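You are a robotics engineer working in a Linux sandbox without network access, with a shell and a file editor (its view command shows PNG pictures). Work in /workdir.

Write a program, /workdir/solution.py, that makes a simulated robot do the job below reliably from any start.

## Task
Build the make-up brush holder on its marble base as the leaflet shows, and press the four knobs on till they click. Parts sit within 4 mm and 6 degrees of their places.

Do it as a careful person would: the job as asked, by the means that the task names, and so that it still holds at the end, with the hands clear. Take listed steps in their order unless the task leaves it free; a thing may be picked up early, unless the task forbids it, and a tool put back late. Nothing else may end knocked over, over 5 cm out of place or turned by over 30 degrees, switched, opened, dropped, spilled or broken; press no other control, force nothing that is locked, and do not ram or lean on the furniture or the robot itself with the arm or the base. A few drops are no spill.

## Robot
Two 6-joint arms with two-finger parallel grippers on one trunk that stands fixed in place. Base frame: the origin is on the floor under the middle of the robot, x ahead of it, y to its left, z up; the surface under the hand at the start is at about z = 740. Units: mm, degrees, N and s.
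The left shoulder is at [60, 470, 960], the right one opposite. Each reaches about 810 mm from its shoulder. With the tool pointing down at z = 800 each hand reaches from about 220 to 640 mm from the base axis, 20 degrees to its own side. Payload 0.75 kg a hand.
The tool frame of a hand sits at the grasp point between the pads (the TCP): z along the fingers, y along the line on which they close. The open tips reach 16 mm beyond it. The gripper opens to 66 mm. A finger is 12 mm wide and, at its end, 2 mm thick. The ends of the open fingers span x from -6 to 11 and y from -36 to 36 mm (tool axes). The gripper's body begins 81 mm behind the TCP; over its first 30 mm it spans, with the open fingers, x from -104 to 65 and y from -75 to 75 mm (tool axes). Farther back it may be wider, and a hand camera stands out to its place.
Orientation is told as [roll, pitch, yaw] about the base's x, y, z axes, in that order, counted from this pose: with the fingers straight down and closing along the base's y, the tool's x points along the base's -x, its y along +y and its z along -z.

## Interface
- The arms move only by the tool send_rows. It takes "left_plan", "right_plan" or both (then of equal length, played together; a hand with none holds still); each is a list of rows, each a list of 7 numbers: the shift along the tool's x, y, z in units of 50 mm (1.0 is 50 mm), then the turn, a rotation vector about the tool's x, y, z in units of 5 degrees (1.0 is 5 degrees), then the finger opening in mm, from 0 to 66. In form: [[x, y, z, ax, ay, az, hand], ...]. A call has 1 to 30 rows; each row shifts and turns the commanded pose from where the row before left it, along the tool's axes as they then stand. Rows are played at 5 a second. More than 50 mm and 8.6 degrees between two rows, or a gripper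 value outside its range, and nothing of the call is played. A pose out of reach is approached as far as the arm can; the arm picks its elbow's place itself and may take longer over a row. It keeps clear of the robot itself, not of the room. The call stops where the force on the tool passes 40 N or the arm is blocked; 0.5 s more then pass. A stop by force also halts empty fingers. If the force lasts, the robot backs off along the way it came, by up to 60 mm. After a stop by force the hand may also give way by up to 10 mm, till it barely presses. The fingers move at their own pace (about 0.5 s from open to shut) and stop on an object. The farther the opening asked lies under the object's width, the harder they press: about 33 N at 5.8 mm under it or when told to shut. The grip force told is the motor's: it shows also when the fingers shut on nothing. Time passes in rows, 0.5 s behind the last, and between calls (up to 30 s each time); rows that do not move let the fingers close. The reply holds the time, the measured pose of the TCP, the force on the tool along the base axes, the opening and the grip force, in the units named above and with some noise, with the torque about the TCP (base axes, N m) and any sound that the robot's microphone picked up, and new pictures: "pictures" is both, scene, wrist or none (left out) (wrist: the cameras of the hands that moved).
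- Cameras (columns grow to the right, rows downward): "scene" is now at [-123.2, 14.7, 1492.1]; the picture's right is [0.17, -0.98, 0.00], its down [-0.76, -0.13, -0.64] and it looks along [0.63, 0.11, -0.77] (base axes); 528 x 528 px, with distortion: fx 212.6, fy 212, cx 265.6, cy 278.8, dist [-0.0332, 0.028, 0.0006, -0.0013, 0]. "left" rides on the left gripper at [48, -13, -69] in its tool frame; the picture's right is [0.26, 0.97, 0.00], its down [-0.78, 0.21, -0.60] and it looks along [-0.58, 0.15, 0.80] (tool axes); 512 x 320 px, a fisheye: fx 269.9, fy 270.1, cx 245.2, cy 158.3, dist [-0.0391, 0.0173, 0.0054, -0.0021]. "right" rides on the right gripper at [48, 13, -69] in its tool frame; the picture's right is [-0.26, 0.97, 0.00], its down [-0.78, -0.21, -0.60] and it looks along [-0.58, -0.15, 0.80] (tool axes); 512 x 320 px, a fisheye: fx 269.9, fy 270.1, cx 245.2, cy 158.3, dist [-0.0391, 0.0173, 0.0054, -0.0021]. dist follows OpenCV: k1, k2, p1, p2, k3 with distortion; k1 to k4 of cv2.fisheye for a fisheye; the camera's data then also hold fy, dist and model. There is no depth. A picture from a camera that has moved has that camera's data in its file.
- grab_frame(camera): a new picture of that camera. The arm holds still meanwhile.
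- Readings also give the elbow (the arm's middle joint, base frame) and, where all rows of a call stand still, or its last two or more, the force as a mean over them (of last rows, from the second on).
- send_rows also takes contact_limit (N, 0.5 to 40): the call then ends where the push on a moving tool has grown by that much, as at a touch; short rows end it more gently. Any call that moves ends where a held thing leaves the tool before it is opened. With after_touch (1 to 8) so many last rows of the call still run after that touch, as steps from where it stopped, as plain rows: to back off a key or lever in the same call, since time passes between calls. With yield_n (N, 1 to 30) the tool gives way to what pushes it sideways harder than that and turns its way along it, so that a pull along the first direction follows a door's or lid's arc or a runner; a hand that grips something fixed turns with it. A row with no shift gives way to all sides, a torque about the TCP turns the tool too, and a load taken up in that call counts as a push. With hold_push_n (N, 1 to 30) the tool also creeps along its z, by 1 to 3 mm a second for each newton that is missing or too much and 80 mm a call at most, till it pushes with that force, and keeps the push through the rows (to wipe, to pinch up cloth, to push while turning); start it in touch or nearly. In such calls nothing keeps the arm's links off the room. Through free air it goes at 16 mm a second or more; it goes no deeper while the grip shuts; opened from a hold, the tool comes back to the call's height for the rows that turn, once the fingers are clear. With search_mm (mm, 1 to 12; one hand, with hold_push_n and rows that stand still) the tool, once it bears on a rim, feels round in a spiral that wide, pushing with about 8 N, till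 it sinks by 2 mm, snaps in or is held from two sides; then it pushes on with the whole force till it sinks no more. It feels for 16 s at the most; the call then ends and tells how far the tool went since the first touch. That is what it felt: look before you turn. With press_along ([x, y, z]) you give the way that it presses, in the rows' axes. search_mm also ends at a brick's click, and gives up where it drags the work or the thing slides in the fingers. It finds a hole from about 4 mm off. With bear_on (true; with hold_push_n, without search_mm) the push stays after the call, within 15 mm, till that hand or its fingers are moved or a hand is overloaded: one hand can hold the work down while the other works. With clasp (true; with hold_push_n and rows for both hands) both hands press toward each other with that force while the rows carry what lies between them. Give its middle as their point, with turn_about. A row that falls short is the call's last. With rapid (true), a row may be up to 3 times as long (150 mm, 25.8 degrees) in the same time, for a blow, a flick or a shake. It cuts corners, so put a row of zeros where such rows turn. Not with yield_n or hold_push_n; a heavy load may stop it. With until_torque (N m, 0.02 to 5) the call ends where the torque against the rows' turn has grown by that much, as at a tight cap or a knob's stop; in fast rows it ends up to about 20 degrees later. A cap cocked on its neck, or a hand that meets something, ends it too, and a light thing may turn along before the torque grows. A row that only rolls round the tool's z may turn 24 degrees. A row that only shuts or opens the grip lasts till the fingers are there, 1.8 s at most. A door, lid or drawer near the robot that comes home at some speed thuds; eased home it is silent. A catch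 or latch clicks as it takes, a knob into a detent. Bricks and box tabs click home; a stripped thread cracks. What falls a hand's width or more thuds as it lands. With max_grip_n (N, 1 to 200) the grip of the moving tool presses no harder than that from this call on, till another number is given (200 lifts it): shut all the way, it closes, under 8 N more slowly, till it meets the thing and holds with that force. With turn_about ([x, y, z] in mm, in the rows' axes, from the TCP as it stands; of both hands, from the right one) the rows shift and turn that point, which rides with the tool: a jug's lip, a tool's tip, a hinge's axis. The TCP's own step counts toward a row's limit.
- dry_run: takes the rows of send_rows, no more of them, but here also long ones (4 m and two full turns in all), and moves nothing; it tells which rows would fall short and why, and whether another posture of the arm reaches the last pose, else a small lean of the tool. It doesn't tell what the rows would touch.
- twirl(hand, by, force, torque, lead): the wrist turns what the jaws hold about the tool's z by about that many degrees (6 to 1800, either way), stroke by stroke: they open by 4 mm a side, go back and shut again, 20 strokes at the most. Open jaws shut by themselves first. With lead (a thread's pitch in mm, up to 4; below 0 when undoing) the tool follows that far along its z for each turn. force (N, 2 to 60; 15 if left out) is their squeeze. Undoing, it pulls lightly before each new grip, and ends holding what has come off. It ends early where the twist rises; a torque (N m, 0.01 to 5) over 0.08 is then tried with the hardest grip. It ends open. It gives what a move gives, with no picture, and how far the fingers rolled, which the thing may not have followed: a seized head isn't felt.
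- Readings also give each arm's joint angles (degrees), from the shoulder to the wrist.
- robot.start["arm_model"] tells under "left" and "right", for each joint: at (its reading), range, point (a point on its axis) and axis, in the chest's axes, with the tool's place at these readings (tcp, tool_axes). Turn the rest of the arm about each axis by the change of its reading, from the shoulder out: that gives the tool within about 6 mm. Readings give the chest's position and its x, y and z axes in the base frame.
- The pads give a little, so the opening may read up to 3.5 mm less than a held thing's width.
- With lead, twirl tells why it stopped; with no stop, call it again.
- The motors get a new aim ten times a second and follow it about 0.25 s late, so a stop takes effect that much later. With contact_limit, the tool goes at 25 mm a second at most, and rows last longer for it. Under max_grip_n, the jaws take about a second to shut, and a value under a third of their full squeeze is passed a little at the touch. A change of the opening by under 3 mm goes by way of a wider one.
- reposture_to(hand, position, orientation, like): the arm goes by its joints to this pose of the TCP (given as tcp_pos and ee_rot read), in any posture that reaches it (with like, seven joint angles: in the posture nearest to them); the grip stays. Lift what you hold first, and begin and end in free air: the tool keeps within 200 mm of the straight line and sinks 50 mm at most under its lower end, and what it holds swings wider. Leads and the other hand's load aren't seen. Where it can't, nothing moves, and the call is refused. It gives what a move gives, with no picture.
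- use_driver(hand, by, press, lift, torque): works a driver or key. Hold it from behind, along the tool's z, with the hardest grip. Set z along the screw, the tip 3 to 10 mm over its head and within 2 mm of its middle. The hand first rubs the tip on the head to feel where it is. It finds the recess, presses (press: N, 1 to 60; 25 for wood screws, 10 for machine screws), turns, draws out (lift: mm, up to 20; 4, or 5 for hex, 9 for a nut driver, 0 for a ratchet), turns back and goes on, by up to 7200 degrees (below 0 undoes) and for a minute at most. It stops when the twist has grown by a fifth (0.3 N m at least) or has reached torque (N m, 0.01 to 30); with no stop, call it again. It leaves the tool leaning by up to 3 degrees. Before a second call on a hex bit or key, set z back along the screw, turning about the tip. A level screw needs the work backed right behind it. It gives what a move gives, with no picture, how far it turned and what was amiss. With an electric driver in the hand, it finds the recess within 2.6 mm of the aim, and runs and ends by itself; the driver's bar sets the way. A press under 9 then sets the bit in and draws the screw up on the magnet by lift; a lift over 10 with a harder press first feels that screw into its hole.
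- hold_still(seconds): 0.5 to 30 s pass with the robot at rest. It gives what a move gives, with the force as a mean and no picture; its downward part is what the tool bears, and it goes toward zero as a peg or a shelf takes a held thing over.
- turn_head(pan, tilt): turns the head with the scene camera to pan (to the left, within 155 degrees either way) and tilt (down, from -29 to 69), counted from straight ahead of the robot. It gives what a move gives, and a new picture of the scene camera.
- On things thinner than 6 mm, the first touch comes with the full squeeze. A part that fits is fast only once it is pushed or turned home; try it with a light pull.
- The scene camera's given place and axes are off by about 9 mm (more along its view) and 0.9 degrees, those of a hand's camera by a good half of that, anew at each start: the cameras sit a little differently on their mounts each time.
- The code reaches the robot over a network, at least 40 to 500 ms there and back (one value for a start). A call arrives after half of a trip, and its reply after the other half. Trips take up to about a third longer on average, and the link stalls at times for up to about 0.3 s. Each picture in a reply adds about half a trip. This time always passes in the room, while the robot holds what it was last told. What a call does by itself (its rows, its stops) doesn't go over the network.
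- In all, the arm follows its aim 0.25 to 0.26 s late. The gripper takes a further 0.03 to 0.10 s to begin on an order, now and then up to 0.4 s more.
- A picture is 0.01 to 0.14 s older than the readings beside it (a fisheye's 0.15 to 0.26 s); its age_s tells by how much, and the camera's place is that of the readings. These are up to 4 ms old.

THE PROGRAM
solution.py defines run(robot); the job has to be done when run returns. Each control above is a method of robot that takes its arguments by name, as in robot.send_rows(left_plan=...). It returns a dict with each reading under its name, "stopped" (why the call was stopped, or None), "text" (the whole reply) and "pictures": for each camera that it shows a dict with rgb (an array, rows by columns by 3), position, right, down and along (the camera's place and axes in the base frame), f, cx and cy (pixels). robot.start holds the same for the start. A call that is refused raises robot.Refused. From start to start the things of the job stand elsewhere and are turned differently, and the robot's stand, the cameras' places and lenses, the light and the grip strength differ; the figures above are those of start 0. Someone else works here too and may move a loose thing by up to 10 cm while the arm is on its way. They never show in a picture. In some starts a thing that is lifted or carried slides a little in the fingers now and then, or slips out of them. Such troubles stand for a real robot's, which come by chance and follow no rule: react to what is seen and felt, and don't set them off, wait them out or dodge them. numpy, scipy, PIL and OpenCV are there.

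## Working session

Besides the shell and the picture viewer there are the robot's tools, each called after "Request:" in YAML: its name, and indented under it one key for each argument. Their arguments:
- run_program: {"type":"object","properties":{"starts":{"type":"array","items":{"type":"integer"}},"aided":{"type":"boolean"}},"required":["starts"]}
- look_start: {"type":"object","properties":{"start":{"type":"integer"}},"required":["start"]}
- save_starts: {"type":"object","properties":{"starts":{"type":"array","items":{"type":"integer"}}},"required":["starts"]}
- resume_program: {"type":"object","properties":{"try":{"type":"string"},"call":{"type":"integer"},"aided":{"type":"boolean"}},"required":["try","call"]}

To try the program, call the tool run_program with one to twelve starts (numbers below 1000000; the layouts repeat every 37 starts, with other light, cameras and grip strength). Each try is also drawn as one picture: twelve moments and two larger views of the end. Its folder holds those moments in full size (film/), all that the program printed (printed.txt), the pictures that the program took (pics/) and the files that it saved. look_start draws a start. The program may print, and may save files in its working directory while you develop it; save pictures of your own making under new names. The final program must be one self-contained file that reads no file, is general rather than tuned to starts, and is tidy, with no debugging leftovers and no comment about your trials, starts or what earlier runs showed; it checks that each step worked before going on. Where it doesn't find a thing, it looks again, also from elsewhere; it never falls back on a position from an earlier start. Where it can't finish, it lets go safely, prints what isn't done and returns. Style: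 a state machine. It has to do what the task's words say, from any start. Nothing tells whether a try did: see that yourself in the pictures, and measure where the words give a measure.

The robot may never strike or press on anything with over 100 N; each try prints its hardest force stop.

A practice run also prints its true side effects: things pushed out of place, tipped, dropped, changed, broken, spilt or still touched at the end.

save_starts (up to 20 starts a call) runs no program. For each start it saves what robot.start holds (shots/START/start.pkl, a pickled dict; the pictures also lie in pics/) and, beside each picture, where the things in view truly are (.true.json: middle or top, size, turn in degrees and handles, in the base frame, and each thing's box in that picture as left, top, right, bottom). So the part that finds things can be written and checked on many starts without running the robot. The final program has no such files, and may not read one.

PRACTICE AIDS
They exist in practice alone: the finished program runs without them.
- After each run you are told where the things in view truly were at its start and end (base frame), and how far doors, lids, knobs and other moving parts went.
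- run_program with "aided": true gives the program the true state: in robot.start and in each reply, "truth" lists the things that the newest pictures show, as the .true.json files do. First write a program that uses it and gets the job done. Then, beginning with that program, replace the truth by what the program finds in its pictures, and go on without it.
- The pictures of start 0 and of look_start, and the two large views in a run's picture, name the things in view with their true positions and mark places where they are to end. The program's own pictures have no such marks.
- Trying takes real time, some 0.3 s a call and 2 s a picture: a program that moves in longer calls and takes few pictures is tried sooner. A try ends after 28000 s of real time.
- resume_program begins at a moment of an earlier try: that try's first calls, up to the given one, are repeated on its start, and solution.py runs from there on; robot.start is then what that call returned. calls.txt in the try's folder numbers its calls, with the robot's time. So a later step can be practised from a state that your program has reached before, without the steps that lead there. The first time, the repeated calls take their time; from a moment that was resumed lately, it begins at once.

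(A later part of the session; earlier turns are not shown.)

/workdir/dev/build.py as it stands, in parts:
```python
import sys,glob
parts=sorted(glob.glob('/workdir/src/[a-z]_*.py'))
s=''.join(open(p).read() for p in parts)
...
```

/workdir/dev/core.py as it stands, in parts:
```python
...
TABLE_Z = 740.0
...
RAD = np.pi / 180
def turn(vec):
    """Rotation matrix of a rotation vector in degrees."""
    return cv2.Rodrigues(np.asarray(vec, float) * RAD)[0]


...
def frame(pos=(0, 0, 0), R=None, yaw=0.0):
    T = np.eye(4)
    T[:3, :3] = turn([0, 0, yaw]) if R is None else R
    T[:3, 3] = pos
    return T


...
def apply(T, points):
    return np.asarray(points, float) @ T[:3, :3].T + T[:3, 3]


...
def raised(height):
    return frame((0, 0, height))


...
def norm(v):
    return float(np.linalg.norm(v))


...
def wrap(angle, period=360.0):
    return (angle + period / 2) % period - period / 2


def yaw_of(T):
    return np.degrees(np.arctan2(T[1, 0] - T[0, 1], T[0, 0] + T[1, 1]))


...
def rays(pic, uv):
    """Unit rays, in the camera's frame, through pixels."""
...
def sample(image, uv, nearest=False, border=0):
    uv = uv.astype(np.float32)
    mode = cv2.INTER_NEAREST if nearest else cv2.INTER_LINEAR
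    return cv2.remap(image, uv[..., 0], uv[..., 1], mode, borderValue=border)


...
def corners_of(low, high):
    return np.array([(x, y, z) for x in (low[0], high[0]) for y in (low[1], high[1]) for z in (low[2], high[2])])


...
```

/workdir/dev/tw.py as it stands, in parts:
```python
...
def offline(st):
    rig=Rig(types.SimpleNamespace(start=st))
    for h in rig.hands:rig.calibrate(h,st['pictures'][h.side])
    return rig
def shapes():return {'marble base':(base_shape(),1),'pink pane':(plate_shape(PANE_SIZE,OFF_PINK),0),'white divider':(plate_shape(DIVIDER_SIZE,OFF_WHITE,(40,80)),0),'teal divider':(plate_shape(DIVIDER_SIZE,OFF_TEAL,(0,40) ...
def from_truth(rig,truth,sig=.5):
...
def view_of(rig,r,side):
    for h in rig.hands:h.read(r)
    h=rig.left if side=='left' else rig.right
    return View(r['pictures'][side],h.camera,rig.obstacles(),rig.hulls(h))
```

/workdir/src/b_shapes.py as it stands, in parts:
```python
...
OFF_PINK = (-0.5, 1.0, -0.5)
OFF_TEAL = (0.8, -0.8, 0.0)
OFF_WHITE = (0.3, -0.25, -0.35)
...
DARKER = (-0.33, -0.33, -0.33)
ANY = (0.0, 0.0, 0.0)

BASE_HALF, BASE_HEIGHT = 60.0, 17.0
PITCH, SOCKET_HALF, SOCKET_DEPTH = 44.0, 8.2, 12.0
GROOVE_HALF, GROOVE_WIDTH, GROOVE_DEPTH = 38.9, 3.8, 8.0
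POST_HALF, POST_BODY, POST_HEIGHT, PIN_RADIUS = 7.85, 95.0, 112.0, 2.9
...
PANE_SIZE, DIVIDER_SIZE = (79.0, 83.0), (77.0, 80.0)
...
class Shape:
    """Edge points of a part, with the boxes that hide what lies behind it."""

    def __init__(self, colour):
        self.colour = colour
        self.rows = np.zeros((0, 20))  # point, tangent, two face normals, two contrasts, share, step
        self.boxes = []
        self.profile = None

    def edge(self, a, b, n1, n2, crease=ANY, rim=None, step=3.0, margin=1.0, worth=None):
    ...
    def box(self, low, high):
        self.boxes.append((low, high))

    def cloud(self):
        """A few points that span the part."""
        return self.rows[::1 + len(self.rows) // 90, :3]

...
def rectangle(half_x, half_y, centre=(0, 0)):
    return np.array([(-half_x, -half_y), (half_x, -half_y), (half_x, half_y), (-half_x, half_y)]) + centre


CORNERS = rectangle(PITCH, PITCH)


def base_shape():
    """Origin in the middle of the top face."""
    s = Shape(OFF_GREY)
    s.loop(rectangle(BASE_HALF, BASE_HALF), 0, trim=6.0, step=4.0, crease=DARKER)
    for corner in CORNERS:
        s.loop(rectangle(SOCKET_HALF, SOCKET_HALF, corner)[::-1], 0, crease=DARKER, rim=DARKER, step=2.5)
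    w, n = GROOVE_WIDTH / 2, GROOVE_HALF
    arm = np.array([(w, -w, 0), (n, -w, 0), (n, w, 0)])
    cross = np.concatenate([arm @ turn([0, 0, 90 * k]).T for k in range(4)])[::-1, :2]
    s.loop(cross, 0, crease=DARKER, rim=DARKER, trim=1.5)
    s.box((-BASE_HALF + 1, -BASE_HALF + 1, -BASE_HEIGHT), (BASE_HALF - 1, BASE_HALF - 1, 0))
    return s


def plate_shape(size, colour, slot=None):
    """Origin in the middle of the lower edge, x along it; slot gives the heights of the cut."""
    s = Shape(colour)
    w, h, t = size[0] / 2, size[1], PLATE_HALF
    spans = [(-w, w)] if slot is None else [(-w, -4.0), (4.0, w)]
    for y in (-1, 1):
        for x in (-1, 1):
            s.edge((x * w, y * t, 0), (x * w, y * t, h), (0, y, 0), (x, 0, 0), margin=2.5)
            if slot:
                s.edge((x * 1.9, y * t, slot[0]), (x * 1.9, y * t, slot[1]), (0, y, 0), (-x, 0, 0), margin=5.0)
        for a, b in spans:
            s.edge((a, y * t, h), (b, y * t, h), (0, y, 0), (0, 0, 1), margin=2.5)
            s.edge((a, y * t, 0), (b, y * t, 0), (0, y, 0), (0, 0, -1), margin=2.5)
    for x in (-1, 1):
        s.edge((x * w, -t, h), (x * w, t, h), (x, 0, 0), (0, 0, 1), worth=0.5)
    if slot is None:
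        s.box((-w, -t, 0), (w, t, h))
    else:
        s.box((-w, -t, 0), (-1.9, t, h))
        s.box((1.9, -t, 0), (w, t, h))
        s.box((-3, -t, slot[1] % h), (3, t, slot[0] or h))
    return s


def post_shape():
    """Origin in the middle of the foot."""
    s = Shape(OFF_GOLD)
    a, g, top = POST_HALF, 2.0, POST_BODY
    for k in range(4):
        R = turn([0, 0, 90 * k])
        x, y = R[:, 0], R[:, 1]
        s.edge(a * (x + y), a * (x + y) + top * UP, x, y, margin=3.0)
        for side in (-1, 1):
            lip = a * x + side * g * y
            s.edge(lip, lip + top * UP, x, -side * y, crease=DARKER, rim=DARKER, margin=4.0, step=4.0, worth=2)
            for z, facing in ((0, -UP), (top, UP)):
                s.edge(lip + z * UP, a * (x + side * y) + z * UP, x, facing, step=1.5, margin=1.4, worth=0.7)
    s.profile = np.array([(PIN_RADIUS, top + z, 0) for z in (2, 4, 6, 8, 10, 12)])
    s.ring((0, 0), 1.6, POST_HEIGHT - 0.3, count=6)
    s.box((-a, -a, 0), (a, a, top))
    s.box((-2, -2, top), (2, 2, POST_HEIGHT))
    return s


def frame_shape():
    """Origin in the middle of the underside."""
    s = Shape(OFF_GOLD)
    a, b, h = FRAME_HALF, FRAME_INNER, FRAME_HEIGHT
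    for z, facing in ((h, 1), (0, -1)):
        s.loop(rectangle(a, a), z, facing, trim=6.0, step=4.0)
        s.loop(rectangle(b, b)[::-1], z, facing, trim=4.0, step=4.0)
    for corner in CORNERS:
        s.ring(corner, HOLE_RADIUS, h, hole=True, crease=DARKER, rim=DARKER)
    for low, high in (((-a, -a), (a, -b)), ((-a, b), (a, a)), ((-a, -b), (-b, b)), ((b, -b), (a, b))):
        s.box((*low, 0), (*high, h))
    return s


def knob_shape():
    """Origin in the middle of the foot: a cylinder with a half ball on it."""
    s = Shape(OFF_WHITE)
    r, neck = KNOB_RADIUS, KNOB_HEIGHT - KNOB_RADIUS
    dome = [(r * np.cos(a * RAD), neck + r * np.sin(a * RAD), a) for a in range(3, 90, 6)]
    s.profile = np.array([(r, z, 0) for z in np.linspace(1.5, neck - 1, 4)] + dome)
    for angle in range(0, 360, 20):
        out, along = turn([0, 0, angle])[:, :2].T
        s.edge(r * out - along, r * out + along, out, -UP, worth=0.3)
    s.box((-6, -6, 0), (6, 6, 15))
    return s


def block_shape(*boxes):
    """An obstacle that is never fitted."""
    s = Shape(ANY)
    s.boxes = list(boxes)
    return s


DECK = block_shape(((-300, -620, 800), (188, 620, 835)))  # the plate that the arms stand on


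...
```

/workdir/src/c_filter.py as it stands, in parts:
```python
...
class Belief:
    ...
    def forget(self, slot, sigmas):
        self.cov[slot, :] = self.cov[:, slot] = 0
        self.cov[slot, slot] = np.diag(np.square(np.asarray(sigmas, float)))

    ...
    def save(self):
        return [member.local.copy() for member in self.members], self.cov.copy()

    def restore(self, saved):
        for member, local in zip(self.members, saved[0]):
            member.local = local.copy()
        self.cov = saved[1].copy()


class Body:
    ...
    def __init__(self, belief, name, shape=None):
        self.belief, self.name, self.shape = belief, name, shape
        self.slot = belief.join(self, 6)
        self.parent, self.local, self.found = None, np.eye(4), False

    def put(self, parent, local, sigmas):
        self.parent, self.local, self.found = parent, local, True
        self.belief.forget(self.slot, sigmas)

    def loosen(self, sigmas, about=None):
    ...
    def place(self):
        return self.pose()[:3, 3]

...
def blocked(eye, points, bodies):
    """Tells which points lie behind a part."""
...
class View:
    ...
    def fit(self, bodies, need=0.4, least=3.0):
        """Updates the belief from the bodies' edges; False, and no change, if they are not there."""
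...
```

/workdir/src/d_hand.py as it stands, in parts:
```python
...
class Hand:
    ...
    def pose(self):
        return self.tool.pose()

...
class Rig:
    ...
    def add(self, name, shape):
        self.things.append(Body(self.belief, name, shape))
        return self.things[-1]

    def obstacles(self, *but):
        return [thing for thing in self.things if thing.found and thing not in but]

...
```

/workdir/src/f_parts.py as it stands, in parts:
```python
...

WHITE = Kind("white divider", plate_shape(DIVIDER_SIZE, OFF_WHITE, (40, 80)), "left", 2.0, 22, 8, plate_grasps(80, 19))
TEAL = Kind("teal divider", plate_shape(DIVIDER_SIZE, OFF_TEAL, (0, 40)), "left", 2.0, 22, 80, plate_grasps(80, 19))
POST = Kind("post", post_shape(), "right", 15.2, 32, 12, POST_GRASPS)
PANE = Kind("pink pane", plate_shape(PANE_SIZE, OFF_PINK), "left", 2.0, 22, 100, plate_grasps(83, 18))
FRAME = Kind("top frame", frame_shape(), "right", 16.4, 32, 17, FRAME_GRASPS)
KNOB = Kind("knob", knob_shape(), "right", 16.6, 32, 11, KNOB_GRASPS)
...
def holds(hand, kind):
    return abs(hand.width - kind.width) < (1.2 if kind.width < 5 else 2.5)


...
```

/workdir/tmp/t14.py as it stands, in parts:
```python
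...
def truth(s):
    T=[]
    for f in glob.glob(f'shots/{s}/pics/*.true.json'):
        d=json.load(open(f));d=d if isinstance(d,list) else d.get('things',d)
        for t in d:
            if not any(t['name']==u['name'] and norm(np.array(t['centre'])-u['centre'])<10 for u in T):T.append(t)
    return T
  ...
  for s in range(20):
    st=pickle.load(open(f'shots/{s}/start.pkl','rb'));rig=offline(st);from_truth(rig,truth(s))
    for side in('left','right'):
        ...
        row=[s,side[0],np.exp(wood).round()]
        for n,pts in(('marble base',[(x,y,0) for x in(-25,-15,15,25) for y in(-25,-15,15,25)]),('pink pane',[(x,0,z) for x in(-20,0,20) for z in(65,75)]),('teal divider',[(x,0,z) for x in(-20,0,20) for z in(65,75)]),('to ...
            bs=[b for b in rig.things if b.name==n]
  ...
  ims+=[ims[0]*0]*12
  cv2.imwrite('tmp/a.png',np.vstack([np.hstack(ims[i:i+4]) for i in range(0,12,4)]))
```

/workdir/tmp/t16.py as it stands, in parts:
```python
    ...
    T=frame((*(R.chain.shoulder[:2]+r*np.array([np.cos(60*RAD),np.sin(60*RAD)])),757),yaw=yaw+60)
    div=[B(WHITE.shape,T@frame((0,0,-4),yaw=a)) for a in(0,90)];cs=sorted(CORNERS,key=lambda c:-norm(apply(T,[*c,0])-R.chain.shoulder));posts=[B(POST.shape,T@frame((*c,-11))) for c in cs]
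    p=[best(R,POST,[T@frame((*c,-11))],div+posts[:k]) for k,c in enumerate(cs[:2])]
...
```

```bash
cd /workdir; python - <<'E'
import re
def sub(path,a,b,n=1):
    s=open(path).read();assert a in s,(path,a);open(path,'w').write(s.replace(a,b) if n==0 else s.replace(a,b,n))
p='src/b_shapes.py'
sub(p,'''ANY = (0.0, 0.0, 0.0)
''','''ANY = (0.0, 0.0, 0.0)

GOLD, PINK, GREEN, GREY, PALE, WOOD = range(6)  # the colours that are told apart
''')
sub(p,'44.0, 8.2, 12.0','44.0, 8.2, 11.5')
sub(p,'38.9, 3.8, 8.0','38.9, 3.8, 4.0')
sub(p,'''    """Edge points of a part, with the boxes that hide what lies behind it."""''','''    """Edge points and dots of colour of a thing, with the boxes that it fills."""''')
sub(p,'''        self.boxes = []
''','''        self.dots = np.zeros((0, 5))  # point, colour, weight
        self.boxes = []
''')
sub(p,'''    def cloud(self):''','''    def paint(self, points, tint, weight=1.0):
        """Points that show a colour; with a weight below 0, points that do not."""
        self.dots = np.r_[self.dots, np.c_[points, np.tile((tint, weight / len(points)), (len(points), 1))]]

    def cloud(self):''')
sub(p,'''CORNERS = rectangle(PITCH, PITCH)
''','''def square(half, z, stops):
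    """Points on the four sides of a level square."""
    side = np.array([(half, y, z) for y in stops])
    return np.concatenate([side @ turn([0, 0, 90 * k]).T for k in range(4)])


CORNERS = rectangle(PITCH, PITCH)
''')
sub(p,'''BASE_HALF - 1, 0))
''','''BASE_HALF - 1, 0))
    s.paint(np.r_[square(55, 0, (-28, 0, 28, 55)), square(22, 0, (22,))], PALE, 1.0)
    s.paint(square(67, 0, (-50, -25, 0, 25, 50)), PALE, -0.8)
    s.paint(square(PITCH, 0, (PITCH,)), PALE, -0.2)
''')
sub(p,'def plate_shape(size, colour, slot=None):','def plate_shape(size, colour, tint, slot=None):')
sub(p,'''        s.box((-3, -t, slot[1] % h), (3, t, slot[0] or h))
''','''        s.box((-3, -t, slot[1] % h), (3, t, slot[0] or h))
    s.paint([(x, 0, z) for x in (7 - w, 10, w - 7) for z in (h - 30, h - 6)], tint)
''')
sub(p,'''    s.box((-2, -2, top), (2, 2, POST_HEIGHT))
''','''    s.box((-2, -2, top), (2, 2, POST_HEIGHT))
    s.paint([(0, 0, z) for z in (22, 45, 68, 91)], GOLD)
''')
sub(p,'''        s.box((*low, 0), (*high, h))
''','''        s.box((*low, 0), (*high, h))
    s.paint(square(46, h, (-30, 0, 30)), GOLD, 2.0)
    s.paint(np.r_[square(25, h, (0,)), square(64, h, (-30, 30))], GOLD, -1.0)
''')
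sub(p,'''    s.box((-6, -6, 0), (6, 6, 15))
''','''    s.box((-7, -7, 0), (7, 7, 16))
    s.paint(np.r_[square(3.5, 11, (0,)), [(0, 0, 15)]], PALE, 1.0)
    s.paint(np.r_[square(19, 9, (0,)), square(14, 9, (14,))], PALE, -1.5)
''')
sub(p,'''DECK = block_shape(((-300, -620, 800), (188, 620, 835)))  # the plate that the arms stand on
''','''def leaflet_shape():
    """A sheet that leans back on an easel; origin in the middle of its foot."""
    s = block_shape(*(((15 * k - 4, -214, 0), (170, 214, 34 * k + 34)) for k in range(8)))
    lean = turn([0, 25, 0]).T
    for weight, y, z in ((1.0, 202, 9), (-1.0, 220, -12)):
        rim = [(0, v, z) for v in np.linspace(-195, 195, 14)] + [(0, v, h) for v in (-y, y) for h in range(20, 150, 30)]
        s.paint(np.array(rim) @ lean, PALE, weight)
    return s


DECK = block_shape(((-300, -620, 800), (188, 620, 835)))  # the plate that the arms stand on
RACK = block_shape(((-75, -27, 0), (75, 223, 10)), ((-31, -17, 0), (-17, 217, 29)), ((17, -17, 0), (31, 217, 29)))
BOARD = block_shape(((-172, -125, 0), (28, 125, 9)), ((-15, -112, 0), (15, 112, 22)),
                    ((-162, 20, 0), (-38, 30, 21)), ((-162, 80, 0), (-38, 90, 21)))
''')
p='src/c_filter.py'
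sub(p,'''        self.parent, self.local, self.found = None, np.eye(4), False

    def put(self, parent, local, sigmas):
        self.parent, self.local, self.found = parent, local, True
        self.belief.forget(self.slot, sigmas)
''','''        self.parent, self.local, self.placed = None, np.eye(4), False

    def put(self, parent, local, sigmas):
        self.parent, self.local, self.placed = parent, local, True
        self.belief.forget(self.slot, sigmas)

    def found(self):
        return self.placed and (not isinstance(self.parent, Body) or self.parent.found())
''')
p='src/d_hand.py'
sub(p,'thing.found and','thing.found() and')
p='src/f_parts.py'
sub(p,'OFF_WHITE, (40','OFF_WHITE, GREY, (40');sub(p,'OFF_TEAL, (0','OFF_TEAL, GREEN, (0');sub(p,'OFF_PINK)','OFF_PINK, PINK)')
E
cat > src/ca_find.py <<'E'


# ---------------------------------------------------------------- finding things by their colours

TABLE_CELLS = np.dstack([*np.meshgrid(np.arange(150, 800, 8.0), np.arange(-600, 600, 8.0)), np.full((150, 82), TABLE_Z)])


def ramp(x, zero, one):
    return np.clip((x - zero) / (one - zero), 0, 1)


class Colours:
    """A picture's pixels sorted by colour, reckoned from the table's wood as that camera shows it."""

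    def __init__(self, view, woods):
        self.view = view
        logs = np.log(cv2.GaussianBlur(view.image, (0, 0), 0.7) + 6)
        if view.camera not in woods:
            uv = view.pixels(TABLE_CELLS[20:-20, 20:-12])
            woods[view.camera] = np.median(sample(logs, uv)[sample(view.hidden, uv, True, 1) == 0], 0)
        red, light, blue = np.moveaxis(logs - woods[view.camera], -1, 0)
        red, blue = red - light, blue - light
        grey = ramp(abs(red + 0.18), 0.17, 0.09) * ramp(blue, 0.08, 0.17)
        maps = [ramp(blue, -0.12, -0.26), ramp(red, 0.0, 0.1) * ramp(blue, 0.08, 0.17), ramp(red, -0.26, -0.4), grey,
                grey * ramp(light, -0.1, 0.2), ramp(np.hypot(red, blue), 0.12, 0.08) * ramp(light, -0.6, -0.4)]
        self.maps = np.dstack(maps) * (view.hidden == 0)[..., None]
        self.smooth = np.dstack([cv2.GaussianBlur(m, (0, 0), 1.3) for m in maps])

    def read(self, points, tints):
        """How much each point shows its colour, and whether it is in the picture."""
        u, v = np.moveaxis(np.round(self.view.pixels(points)).astype(int), -1, 0)
        rows, columns = self.view.hidden.shape
        inside = (u >= 0) & (u < columns) & (v >= 0) & (v < rows)
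        u, v = u * inside, v * inside
        return self.smooth[v, u, tints], inside & (self.view.hidden[v, u] == 0)

    def score(self, dots, places):
        """From 0 to 1, how well the dots match at each place (x, y, yaw)."""
        xy = places[:, :1] + 1j * places[:, 1:2] + np.exp(1j * RAD * places[:, 2:]) * (dots[:, 0] + 1j * dots[:, 1])
        points = np.stack([xy.real, xy.imag, np.broadcast_to(dots[:, 2], xy.shape)], -1)
        values, seen = self.read(points, dots[:, 3].astype(int))
        weights = dots[:, 4]
        match = np.where(seen, values, np.where(weights > 0, 0.45, 0.25)) @ weights
        return match / weights[weights > 0].sum()

    def shows(self, body):
        """False if the picture has another colour where the body should be."""
        dots = body.shape.dots[body.shape.dots[:, 4] > 0]
        points = apply(body.pose(), dots[:, :3])
        values, seen = self.read(points, dots[:, 3].astype(int))
        seen &= ~blocked(self.view.camera.place(), points, [b for b in self.view.bodies if b is not body])
        return seen.sum() < 2 or values[seen].mean() > 0.3

    def seeds(self, dots, count):
        """Random places that put one of the dots on a pixel of its colour."""
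        rng, C, places = self.view.rng, self.view.camera.pose(), [np.zeros((0, 3))]
        marks = dots[dots[:, 4] > 0]
        for tint in np.unique(marks[:, 3]):
            pixels = np.argwhere(self.maps[..., int(tint)] > 0.5)[:, ::-1]
            if len(pixels):
                dot = rng.choice(marks[marks[:, 3] == tint], count)
                ray = rays(self.view.pic, rng.choice(pixels, count)) @ C[:3, :3].T
                hit = C[:3, 3] + ray * ((dot[:, 2] - C[2, 3]) / np.minimum(ray[:, 2], -0.01))[:, None]
                yaw = rng.uniform(-180, 180, count)
                xy = hit[:, 0] + 1j * hit[:, 1] - np.exp(1j * RAD * yaw) * (dot[:, 0] + 1j * dot[:, 1])
                places.append(np.c_[xy.real, xy.imag, yaw])
        return np.concatenate(places)

    def spot(self, dots, allowed, least):
        """The distinct places (x, y, yaw) at which the dots match, best first."""
        places = self.seeds(dots, 16000)
        places = places[(abs(places[:, :2] - (520, 0)) < (380, 640)).all(1)]
        places = places[allowed(places)][:12000]
        places = distinct(places[np.argsort(-self.score(dots, places))][:1500], 12.0, 60)
        if not len(places):
            return places
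        for width in (8.0, 6.0, 4.0, 3.0, 2.0, 1.0):
            tried = places[:, None] + self.view.rng.normal(0, width, (16, 3)) * (1, 1, 0.7) * (np.arange(16) > 0)[:, None]
            scores = self.score(dots, tried.reshape(-1, 3)).reshape(-1, 16)
            places, best = tried[np.arange(len(places)), scores.argmax(1)], scores.max(1)
        return distinct(places[np.argsort(-best)][:(best > least).sum()], 16.0, 12)

    def table(self):
        """Points of bare table."""
        values, seen = self.read(TABLE_CELLS, WOOD)
        bare = cv2.morphologyEx((seen & (values > 0.7)).astype(np.uint8), cv2.MORPH_OPEN, np.ones((5, 5), np.uint8))
        return TABLE_CELLS[bare > 0][:, :2]


def distinct(places, apart, most):
    kept = []
    while len(places) and len(kept) < most:
        kept.append(places[0])
        places = places[np.linalg.norm(places[:, :2] - places[0, :2], axis=1) > apart]
    return np.reshape(kept, (-1, 3))


def locate(colours, body, members, height=0.0, allowed=None, least=0.6):
    """Finds a thing that stands on the table by its colours, then by the edges of it and of what it holds."""
    view, belief = colours.view, body.belief
    pieces = [(body.shape.dots, np.eye(4))] + [(member.shape.dots, member.local) for member in members]
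    dots = np.concatenate([np.c_[apply(raised(TABLE_Z + height) @ T, d[:, :3]), d[:, 3:]] for d, T in pieces])
    edged = [piece for piece in (body, *members) if len(piece.shape.rows)]
    before, saved = (body.parent, body.placed, view.bodies), belief.save()
    view.bodies = list({*view.bodies, body, *members})
    for x, y, yaw in colours.spot(dots, allowed or (lambda places: np.ones(len(places), bool)), least)[:4]:
        body.put(None, frame((x, y, TABLE_Z + height), yaw=yaw), [4, 4, 0.4, 0.15, 0.15, 2.5])
        if not edged or view.fit(edged, need=0.42, least=0.25 * body_share(edged)):
            return True
        belief.restore(saved)
    body.parent, body.placed, view.bodies = before
    return False


def body_share(bodies):
    """The weight of edges that a clear view of the bodies would give."""
    return sum(0.4 * body.shape.rows[:, 18].sum() + 4 * (body.shape.profile is not None) for body in bodies)
E
python - <<'E'
s=open('/workdir/dev/build.py').read().replace("[a-z]_*.py","*.py");open('/workdir/dev/build.py','w').write(s)
s=open('/workdir/dev/tw.py').read()
s=s.replace("plate_shape(PANE_SIZE,OFF_PINK)","PANE.shape").replace("plate_shape(DIVIDER_SIZE,OFF_WHITE,(40,80))","WHITE.shape").replace("plate_shape(DIVIDER_SIZE,OFF_TEAL,(0,40))","TEAL.shape");open('/workdir/dev/tw.py','w').write(s)
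E
cd /workdir; python dev/build.py; cat > tmp/t17.py <<'E'
import sys;sys.path[:0]=['dev','tmp']
from t14 import *
ims=[]
def boxes(im,v,b):
    for lo,hi in b.shape.boxes:
        c=corners_of(lo,hi)
        for i,j in((1,3),(3,7),(7,5),(5,1)):
            uv=v.pixels(apply(b.pose(),np.linspace(c[i],c[j],8)));cv2.polylines(im,[np.round(uv*16).astype(np.int32)],False,(255,0,255),1,cv2.LINE_AA,4)
for s in range(20):
    st=pickle.load(open(f'shots/{s}/start.pkl','rb'));T=truth(s);out=[s];t0=time.time()
    for side in('left','right'):
        rig=offline(st);base=rig.add('base',base_shape());leaf=rig.add('leaf',leaflet_shape());rack=rig.add('rack',RACK);board=rig.add('board',BOARD);M={rack:[],board:[]}
        for k,kind in enumerate([TEAL,WHITE]+[PANE]*4):b=rig.add(kind.name,kind.shape);b.put(rack,frame((0,40*k,13)),[1.2,.7,.3,1.5,.1,.5]);M[rack].append(b)
        for y in(-84,-28,28,84):b=rig.add('post',POST.shape);b.put(board,frame((0,y,12)),[.4,.4,.3,.3,.3,1]);M[board].append(b)
        b=rig.add('frame',FRAME.shape);b.put(board,frame((-100,55,21)),[1,1,.3,.1,.1,1]);M[board].append(b)
        v=view_of(rig,st,side);c=Colours(v,{});out.append('\n   '+side[0])
        for b,m,h,n in((base,[],17,'marble base'),(rack,M[rack],0,'teal divider'),(board,M[board],0,'top frame'),(leaf,[],0,None)):
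            if locate(c,b,m,h,least=.5 if b is leaf else .6):
                e=[x for x in(b,*m) if x in v.support];tt=[t for t in T if t['name']==n];p=(m[-1] if b is board else b).place()
                out+=[b.name,(p[:2]-tt[0]['centre'][:2]).round() if tt else p[:2].round(),round(wrap(yaw_of(b.pose())-(tt[0]['yaw'] if tt else 0),90)),'%.2f'%(sum(v.support[x][0]*v.support[x][1] for x in e)/(1e-9+sum(v.support[x][1] for x in e)))]
        dots=KNOB.shape.dots+(0,0,742,0,0);kn=c.spot(dots,lambda p:np.ones(len(p),bool),.45);sc=c.score(dots,kn);K=np.array([t['centre'][:2] for t in T if t['name']=='pearl knob']+[[0,0]])
        for k,q in zip(kn,sc):
            b=rig.add('k',KNOB.shape);b.put(None,frame((*k[:2],742)),[3,3,3,.1,.1,0]);ok=v.fit([b],need=.1,least=1);out.append('k%d:%.2f,%.2f/%d'%(np.linalg.norm(K-k[:2],axis=1).min(),q,*v.support[b]))
        if s in(4,9,13,17,18,19):
            im=v.pic['rgb'][...,::-1].copy()
            for b in rig.obstacles():
                if b.name!='deck':boxes(im,v,b)
            for p in v.pixels(np.c_[c.table(),np.full(len(c.table()),740)])[::3].astype(int):im[p[1],p[0]]=(255,0,0)
            ims.append(im[::-1,::-1])
    print(*[str(o).replace('. ',',').replace('.]',']') for o in out],'%.1fs'%(time.time()-t0))
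cv2.imwrite('tmp/a.png',np.vstack([np.hstack(ims[i:i+4]) for i in range(0,12,4)]))
E
python tmp/t17.py | sed 's/  */ /g'
```

```text
0 
 l rack [ 4,-4] -1 0.54 leaf [731,133] -11 0.00 k5:0.85,0.67/3 k152:0.80,0.69/4 k179:0.78,0.59/4 k155:0.75,0.44/5 k266:0.74,0.28/2 k127:0.71,0.34/6 k229:0.71,0.51/4 k201:0.70,0.62/3 k249:0.68,0.61/4 k241:0.66,0.00/0 k127:0.63,0.30/6 k5:0.63,0.00/1 
 r board [3,7] 3 0.79 leaf [855, -1] 11 0.00 k16:0.98,0.30/7 k22:0.96,0.59/6 k116:0.84,0.29/7 k170:0.71,0.00/2 k175:0.62,0.00/2 k143:0.56,0.31/6 k188:0.54,0.00/0 k7:0.52,0.43/1 k145:0.51,0.40/6 k172:0.51,0.32/6 k115:0.51,0.29/7 1.2s
1 
 l base [ 12,-14] -2 0.90 rack [ 15,-13] -2 0.51 board [ -0,-10] -3 0.74 leaf [627,157] -2 0.00 k215:0.82,0.00/3 k12:0.79,0.90/1 k278:0.70,0.74/1 k167:0.68,0.00/2 k152:0.62,0.00/2 k58:0.57,0.70/1 k299:0.54,0.00/0 k201:0.51,0.00/2 k79:0.51,0.15/1 k248:0.51,0.00/0 k199:0.50,0.00/2 k159:0.49,0.77/1 
 r base [ 6,-15] 1 0.87 board [ 9,-13] 0 0.70 k17:1.00,0.86/1 k15:0.93,0.52/5 k14:0.91,0.69/2 k145:0.70,0.00/3 k215:0.57,0.00/0 k196:0.53,0.00/2 k156:0.52,0.00/1 k122:0.51,0.87/1 k107:0.48,0.39/5 k232:0.45,0.30/6 1.3s
2 
 l base [-2,-7] -2 0.93 rack [-1,-7] -2 0.58 leaf [680,227] 6 0.00 k137:0.85,0.76/2 k308:0.83,0.78/1 k205:0.75,0.85/2 k52:0.68,0.00/3 k190:0.63,0.00/0 k297:0.61,0.00/0 k167:0.60,0.00/0 k281:0.57,0.00/0 k287:0.56,0.00/0 k147:0.55,0.69/1 k210:0.54,0.00/0 k148:0.54,0.63/1 
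 r base [-4,-3] 1 0.85 board [ 1,-3] 1 0.67 k2:0.98,0.49/6 k2:0.86,0.71/3 k58:0.74,0.42/2 k120:0.46,0.00/2 k68:0.45,0.00/2 1.1s
3 
 l base [ -6,-12] 2 0.90 rack [-8,-9] 1 0.59 leaf [695,145] 0 0.00 k147:0.77,0.00/2 k240:0.74,0.53/1 k147:0.62,0.77/2 k159:0.56,0.00/1 k138:0.50,0.00/0 k124:0.50,0.00/1 k208:0.49,0.00/0 k81:0.45,0.00/0 
 r base [ 4,-7] -5 0.89 board [-12, -7] -5 0.69 leaf [717,125] -9 0.00 k6:1.00,0.53/4 k17:0.96,0.49/4 k26:0.93,0.40/5 k28:0.87,0.57/4 k75:0.75,0.86/1 k96:0.74,0.92/1 k146:0.71,0.00/2 k101:0.66,0.00/0 k271:0.64,0.00/0 k284:0.59,0.00/0 k114:0.53,0.70/2 k157:0.46,0.00/0 1.1s
4 
 l base [ -4,-11] -2 0.84 rack [-2,-9] -2 0.52 board [-11, -5] -2 0.59 leaf [590,101] 12 0.00 k17:0.94,0.34/5 k250:0.72,0.00/2 k465:0.68,0.62/1 k255:0.61,0.81/1 k403:0.57,0.00/0 k329:0.57,0.00/2 k177:0.51,0.62/2 k318:0.50,0.00/2 k313:0.48,0.00/1 k418:0.45,0.00/0 
 r base [-1, 2] 0 0.94 board [-0, 2] 0 0.73 k3:0.99,0.55/6 k2:0.99,0.92/1 k5:0.97,0.44/6 k185:0.64,0.17/6 k263:0.64,0.00/0 k185:0.61,0.35/2 k256:0.60,0.00/1 k405:0.58,0.47/2 k202:0.53,0.00/1 k288:0.49,0.83/2 k374:0.48,0.43/2 k324:0.46,0.79/2 1.2s
5 
 l rack [-13,-12] -1 0.50 board [-18, -9] -1 0.72 leaf [665,123] -3 0.00 k19:0.85,0.43/3 k253:0.74,0.43/3 k189:0.73,0.63/1 k203:0.62,0.00/0 k184:0.61,0.28/4 k259:0.50,0.00/1 k234:0.49,0.33/3 k211:0.48,0.00/1 
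 r base [-15, 10] 4 0.94 board [-4,15] 4 0.77 leaf [866,-34] 2 0.00 k28:0.87,0.57/4 k182:0.68,0.00/3 k82:0.63,0.00/0 k268:0.55,0.00/1 k182:0.54,0.00/0 k72:0.50,0.00/0 k268:0.49,0.83/1 k72:0.49,0.00/0 k255:0.48,0.00/1 k200:0.47,0.00/3 1.1s
6 
 l base [ 9,14] -2 0.87 rack [15,16] -2 0.63 leaf [589, 48] -10 0.00 k16:1.00,0.53/6 k14:0.96,0.34/6 k168:0.75,0.75/2 k177:0.74,0.00/2 k280:0.69,0.36/1 k57:0.64,0.83/1 k283:0.60,0.00/0 k292:0.56,0.00/0 k300:0.56,0.00/0 k466:0.52,0.00/0 k169:0.51,0.63/1 k466:0.49,0.00/0 
 r base [-12, 22] 2 0.81 rack [-19, 10] 4 0.47 board [-2,10] 4 0.70 leaf [571, 57] 2 0.00 k21:0.97,0.42/5 k8:0.97,0.82/1 k59:0.65,0.00/3 k108:0.56,0.00/1 k6:0.53,0.00/1 k91:0.51,0.00/1 k320:0.51,0.00/0 k158:0.46,0.84/1 1.4s
7 
 l base [1,7] -1 0.82 rack [5,8] -1 0.47 board [ 1,10] -1 0.59 leaf [610,121] -2 0.00 k9:0.99,0.42/5 k311:0.73,0.53/1 k161:0.71,0.00/3 k300:0.55,0.00/0 k233:0.50,0.72/2 
 r rack [ 6,20] 1 0.50 board [ 7,14] 1 0.73 leaf [811,-68] 3 0.00 k18:0.95,0.37/5 k19:0.94,0.46/5 k160:0.53,0.00/0 k177:0.52,0.00/0 k13:0.49,0.64/2 k378:0.48,0.00/0 1.1s
8 
 l base [-7,-8] -3 0.93 rack [ -0,-10] -2 0.58 board [-15, -6] -2 0.76 leaf [710, 72] 2 0.00 k12:0.82,0.49/3 k174:0.80,0.44/1 k95:0.74,0.81/1 k180:0.65,0.00/0 k188:0.61,0.00/1 k103:0.60,0.00/0 k144:0.59,0.62/1 k120:0.47,0.82/1 
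 r base [4,5] 0 0.92 board [3,4] 0 0.75 leaf [730, 99] 1 0.00 k7:1.00,0.55/6 k6:0.99,0.56/6 k46:0.78,0.55/2 k114:0.63,0.87/2 k94:0.50,0.82/2 1.1s
9 
 l rack [-12, -9] -2 0.50 leaf [701,132] -14 0.00 k25:0.98,0.51/6 k25:0.96,0.53/6 k265:0.83,0.51/1 k152:0.79,0.60/2 k176:0.75,0.38/1 k161:0.69,0.35/4 k269:0.64,0.00/0 k274:0.52,0.00/1 
 r 0.9s
10 
 l rack [2,1] 2 0.68 leaf [680,147] 1 0.00 k397:0.83,0.00/0 k16:0.80,0.41/3 k247:0.79,0.34/5 k393:0.73,0.00/0 k381:0.70,0.39/1 k196:0.57,0.29/3 k214:0.52,0.20/7 k268:0.51,0.26/5 k288:0.48,0.35/2 k234:0.48,0.22/6 
 r base [-5, 4] 0 0.93 board [-3, 4] 1 0.69 leaf [886,-66] 2 0.00 k6:1.00,0.73/6 k4:0.98,0.90/1 k5:0.86,0.50/3 k190:0.72,0.53/1 k191:0.66,0.00/0 k220:0.66,0.00/0 k110:0.55,0.00/1 k167:0.54,0.00/0 k248:0.52,0.00/0 k183:0.50,0.00/1 k296:0.50,0.00/0 1.2s
11 
 l rack [-10, -7] 3 0.60 leaf [694,109] -6 0.00 k369:0.75,0.43/1 k283:0.73,0.53/2 k202:0.71,0.39/6 k296:0.70,0.46/2 k302:0.70,0.33/6 k223:0.68,0.36/5 k380:0.66,0.01/2 k176:0.63,0.26/6 k183:0.57,0.31/6 k352:0.53,0.00/0 
 r 0.7s
12 
 l base [5,6] 2 0.95 rack [1,6] 2 0.56 board [16,25] 6 0.53 leaf [756,146] 1 0.00 k158:0.84,0.00/3 k226:0.77,0.00/0 k104:0.75,0.00/3 k218:0.74,0.24/2 k236:0.64,0.00/1 k140:0.54,0.00/2 k175:0.52,0.00/2 k108:0.50,0.00/2 k120:0.47,0.87/1 
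 r board [ 8,-2] -1 0.74 k9:1.00,0.55/4 k6:1.00,0.50/4 k107:0.79,0.40/6 k160:0.62,0.39/6 k176:0.48,0.36/6 k110:0.48,0.31/6 k166:0.46,0.29/5 1.1s
13 
 l base [ 7,-16] -1 0.86 rack [ 6,-17] 0 0.48 leaf [712,139] 8 0.00 k9:0.98,0.40/6 k10:0.96,0.50/5 k324:0.70,0.31/3 k227:0.68,0.79/1 k227:0.51,0.00/1 k241:0.49,0.00/2 k234:0.48,0.00/1 k201:0.48,0.82/1 k141:0.48,0.65/2 k189:0.46,0.78/1 k323:0.45,0.00/0 
 r 0.7s
14 
 l base [17,10] 3 0.81 leaf [746, 38] 12 0.00 k38:0.89,0.40/5 k19:0.88,0.53/1 k34:0.88,0.44/6 k210:0.70,0.00/3 k359:0.68,0.26/5 k328:0.67,0.41/6 k375:0.62,0.30/5 
 r board [6,1] 1 0.69 leaf [733, 20] 12 0.00 k9:0.99,0.34/6 k194:0.76,0.37/3 k344:0.46,0.00/0 k452:0.46,0.00/0 0.9s
15 
 l base [-2,-2] 0 0.92 rack [-4,-1] 0 0.57 leaf [717, 89] -1 0.00 k5:1.00,0.54/7 k200:0.83,0.82/2 k117:0.77,0.85/2 k213:0.76,0.00/3 k241:0.69,0.22/4 k205:0.59,0.00/1 k190:0.58,0.86/1 k136:0.56,0.85/1 k198:0.56,0.00/2 k127:0.54,0.67/1 k239:0.51,0.00/0 k163:0.51,0.00/1 
 r base [-6,-2] 2 0.88 rack [-14, -4] 2 0.56 board [-0,-4] 1 0.70 k11:0.98,0.41/4 k3:0.94,0.59/5 k7:0.75,0.46/2 k200:0.73,0.38/3 k131:0.57,0.20/5 k290:0.47,0.63/1 k216:0.46,0.00/3 1.2s
16 
 l base [8,1] 2 0.88 rack [4,3] 2 0.57 leaf [726,240] -4 0.00 k358:0.86,0.41/1 k208:0.82,0.00/3 k294:0.70,0.00/0 k334:0.63,0.71/1 k312:0.57,0.00/0 k273:0.52,0.00/0 k274:0.46,0.00/1 
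 r base [14,-9] -1 0.86 board [11,-6] -1 0.69 k14:0.98,0.46/7 k7:0.85,0.56/4 k100:0.77,0.59/3 k149:0.72,0.75/1 k211:0.55,0.75/2 k231:0.52,0.28/4 k102:0.50,0.33/1 k132:0.48,0.00/1 k246:0.48,0.23/5 k189:0.48,0.71/2 k262:0.48,0.21/5 k147:0.48,0.41/6 1.1s
17 
 l base [ 0,10] 3 0.89 rack [-8, 8] 3 0.54 board [9,2] 2 0.65 leaf [627,223] -2 0.00 k5:1.00,0.53/4 k152:0.83,0.63/3 k339:0.59,0.00/0 k174:0.55,0.79/1 k153:0.52,0.62/1 k180:0.46,0.89/1 k312:0.45,0.72/1 
 r board [14,-4] -2 0.73 leaf [823, 16] 8 0.00 k16:1.00,0.46/5 k17:0.99,0.50/6 k18:0.95,0.46/6 k148:0.72,0.36/4 k83:0.67,0.00/0 k157:0.65,0.48/6 k126:0.62,0.00/0 k181:0.55,0.41/4 k108:0.46,0.00/0 1.1s
18 
 l rack [-5, 8] 4 0.55 board [23,13] 7 0.55 leaf [655,139] 6 0.00 k487:0.86,0.31/2 k350:0.74,0.29/6 k487:0.71,0.00/0 k34:0.68,0.88/3 k486:0.65,0.00/1 k486:0.64,0.00/0 k326:0.56,0.28/6 k684:0.52,0.00/0 k385:0.48,0.44/6 
 r board [8,3] 1 0.62 leaf [858,-80] 5 0.00 k10:1.00,0.85/2 k13:1.00,0.91/2 k10:1.00,0.54/6 k311:0.69,0.29/5 k336:0.64,0.31/6 k223:0.47,0.00/0 k250:0.47,0.00/0 1.0s
19 
 l rack [1,4] 4 0.54 leaf [606,107] 4 0.00 k18:0.98,0.77/6 k10:0.94,0.43/6 k114:0.84,0.44/4 k232:0.81,0.45/1 k123:0.70,0.42/1 k45:0.69,0.34/6 k227:0.69,0.00/0 k226:0.64,0.00/0 k66:0.60,0.30/6 k186:0.56,0.00/0 k171:0.52,0.77/1 k91:0.51,0.28/4 
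 r board [16,-5] 0 0.76 leaf [ 809,-131] -3 0.00 k18:1.00,0.84/2 k19:0.99,0.92/2 k107:0.77,0.00/0 k47:0.76,0.29/4 k184:0.62,0.00/0 k106:0.60,0.30/6 k195:0.53,0.00/0 k61:0.53,0.25/5 k85:0.48,0.45/2 k207:0.46,0.00/0 k45:0.45,0.27/6 1.0s
```

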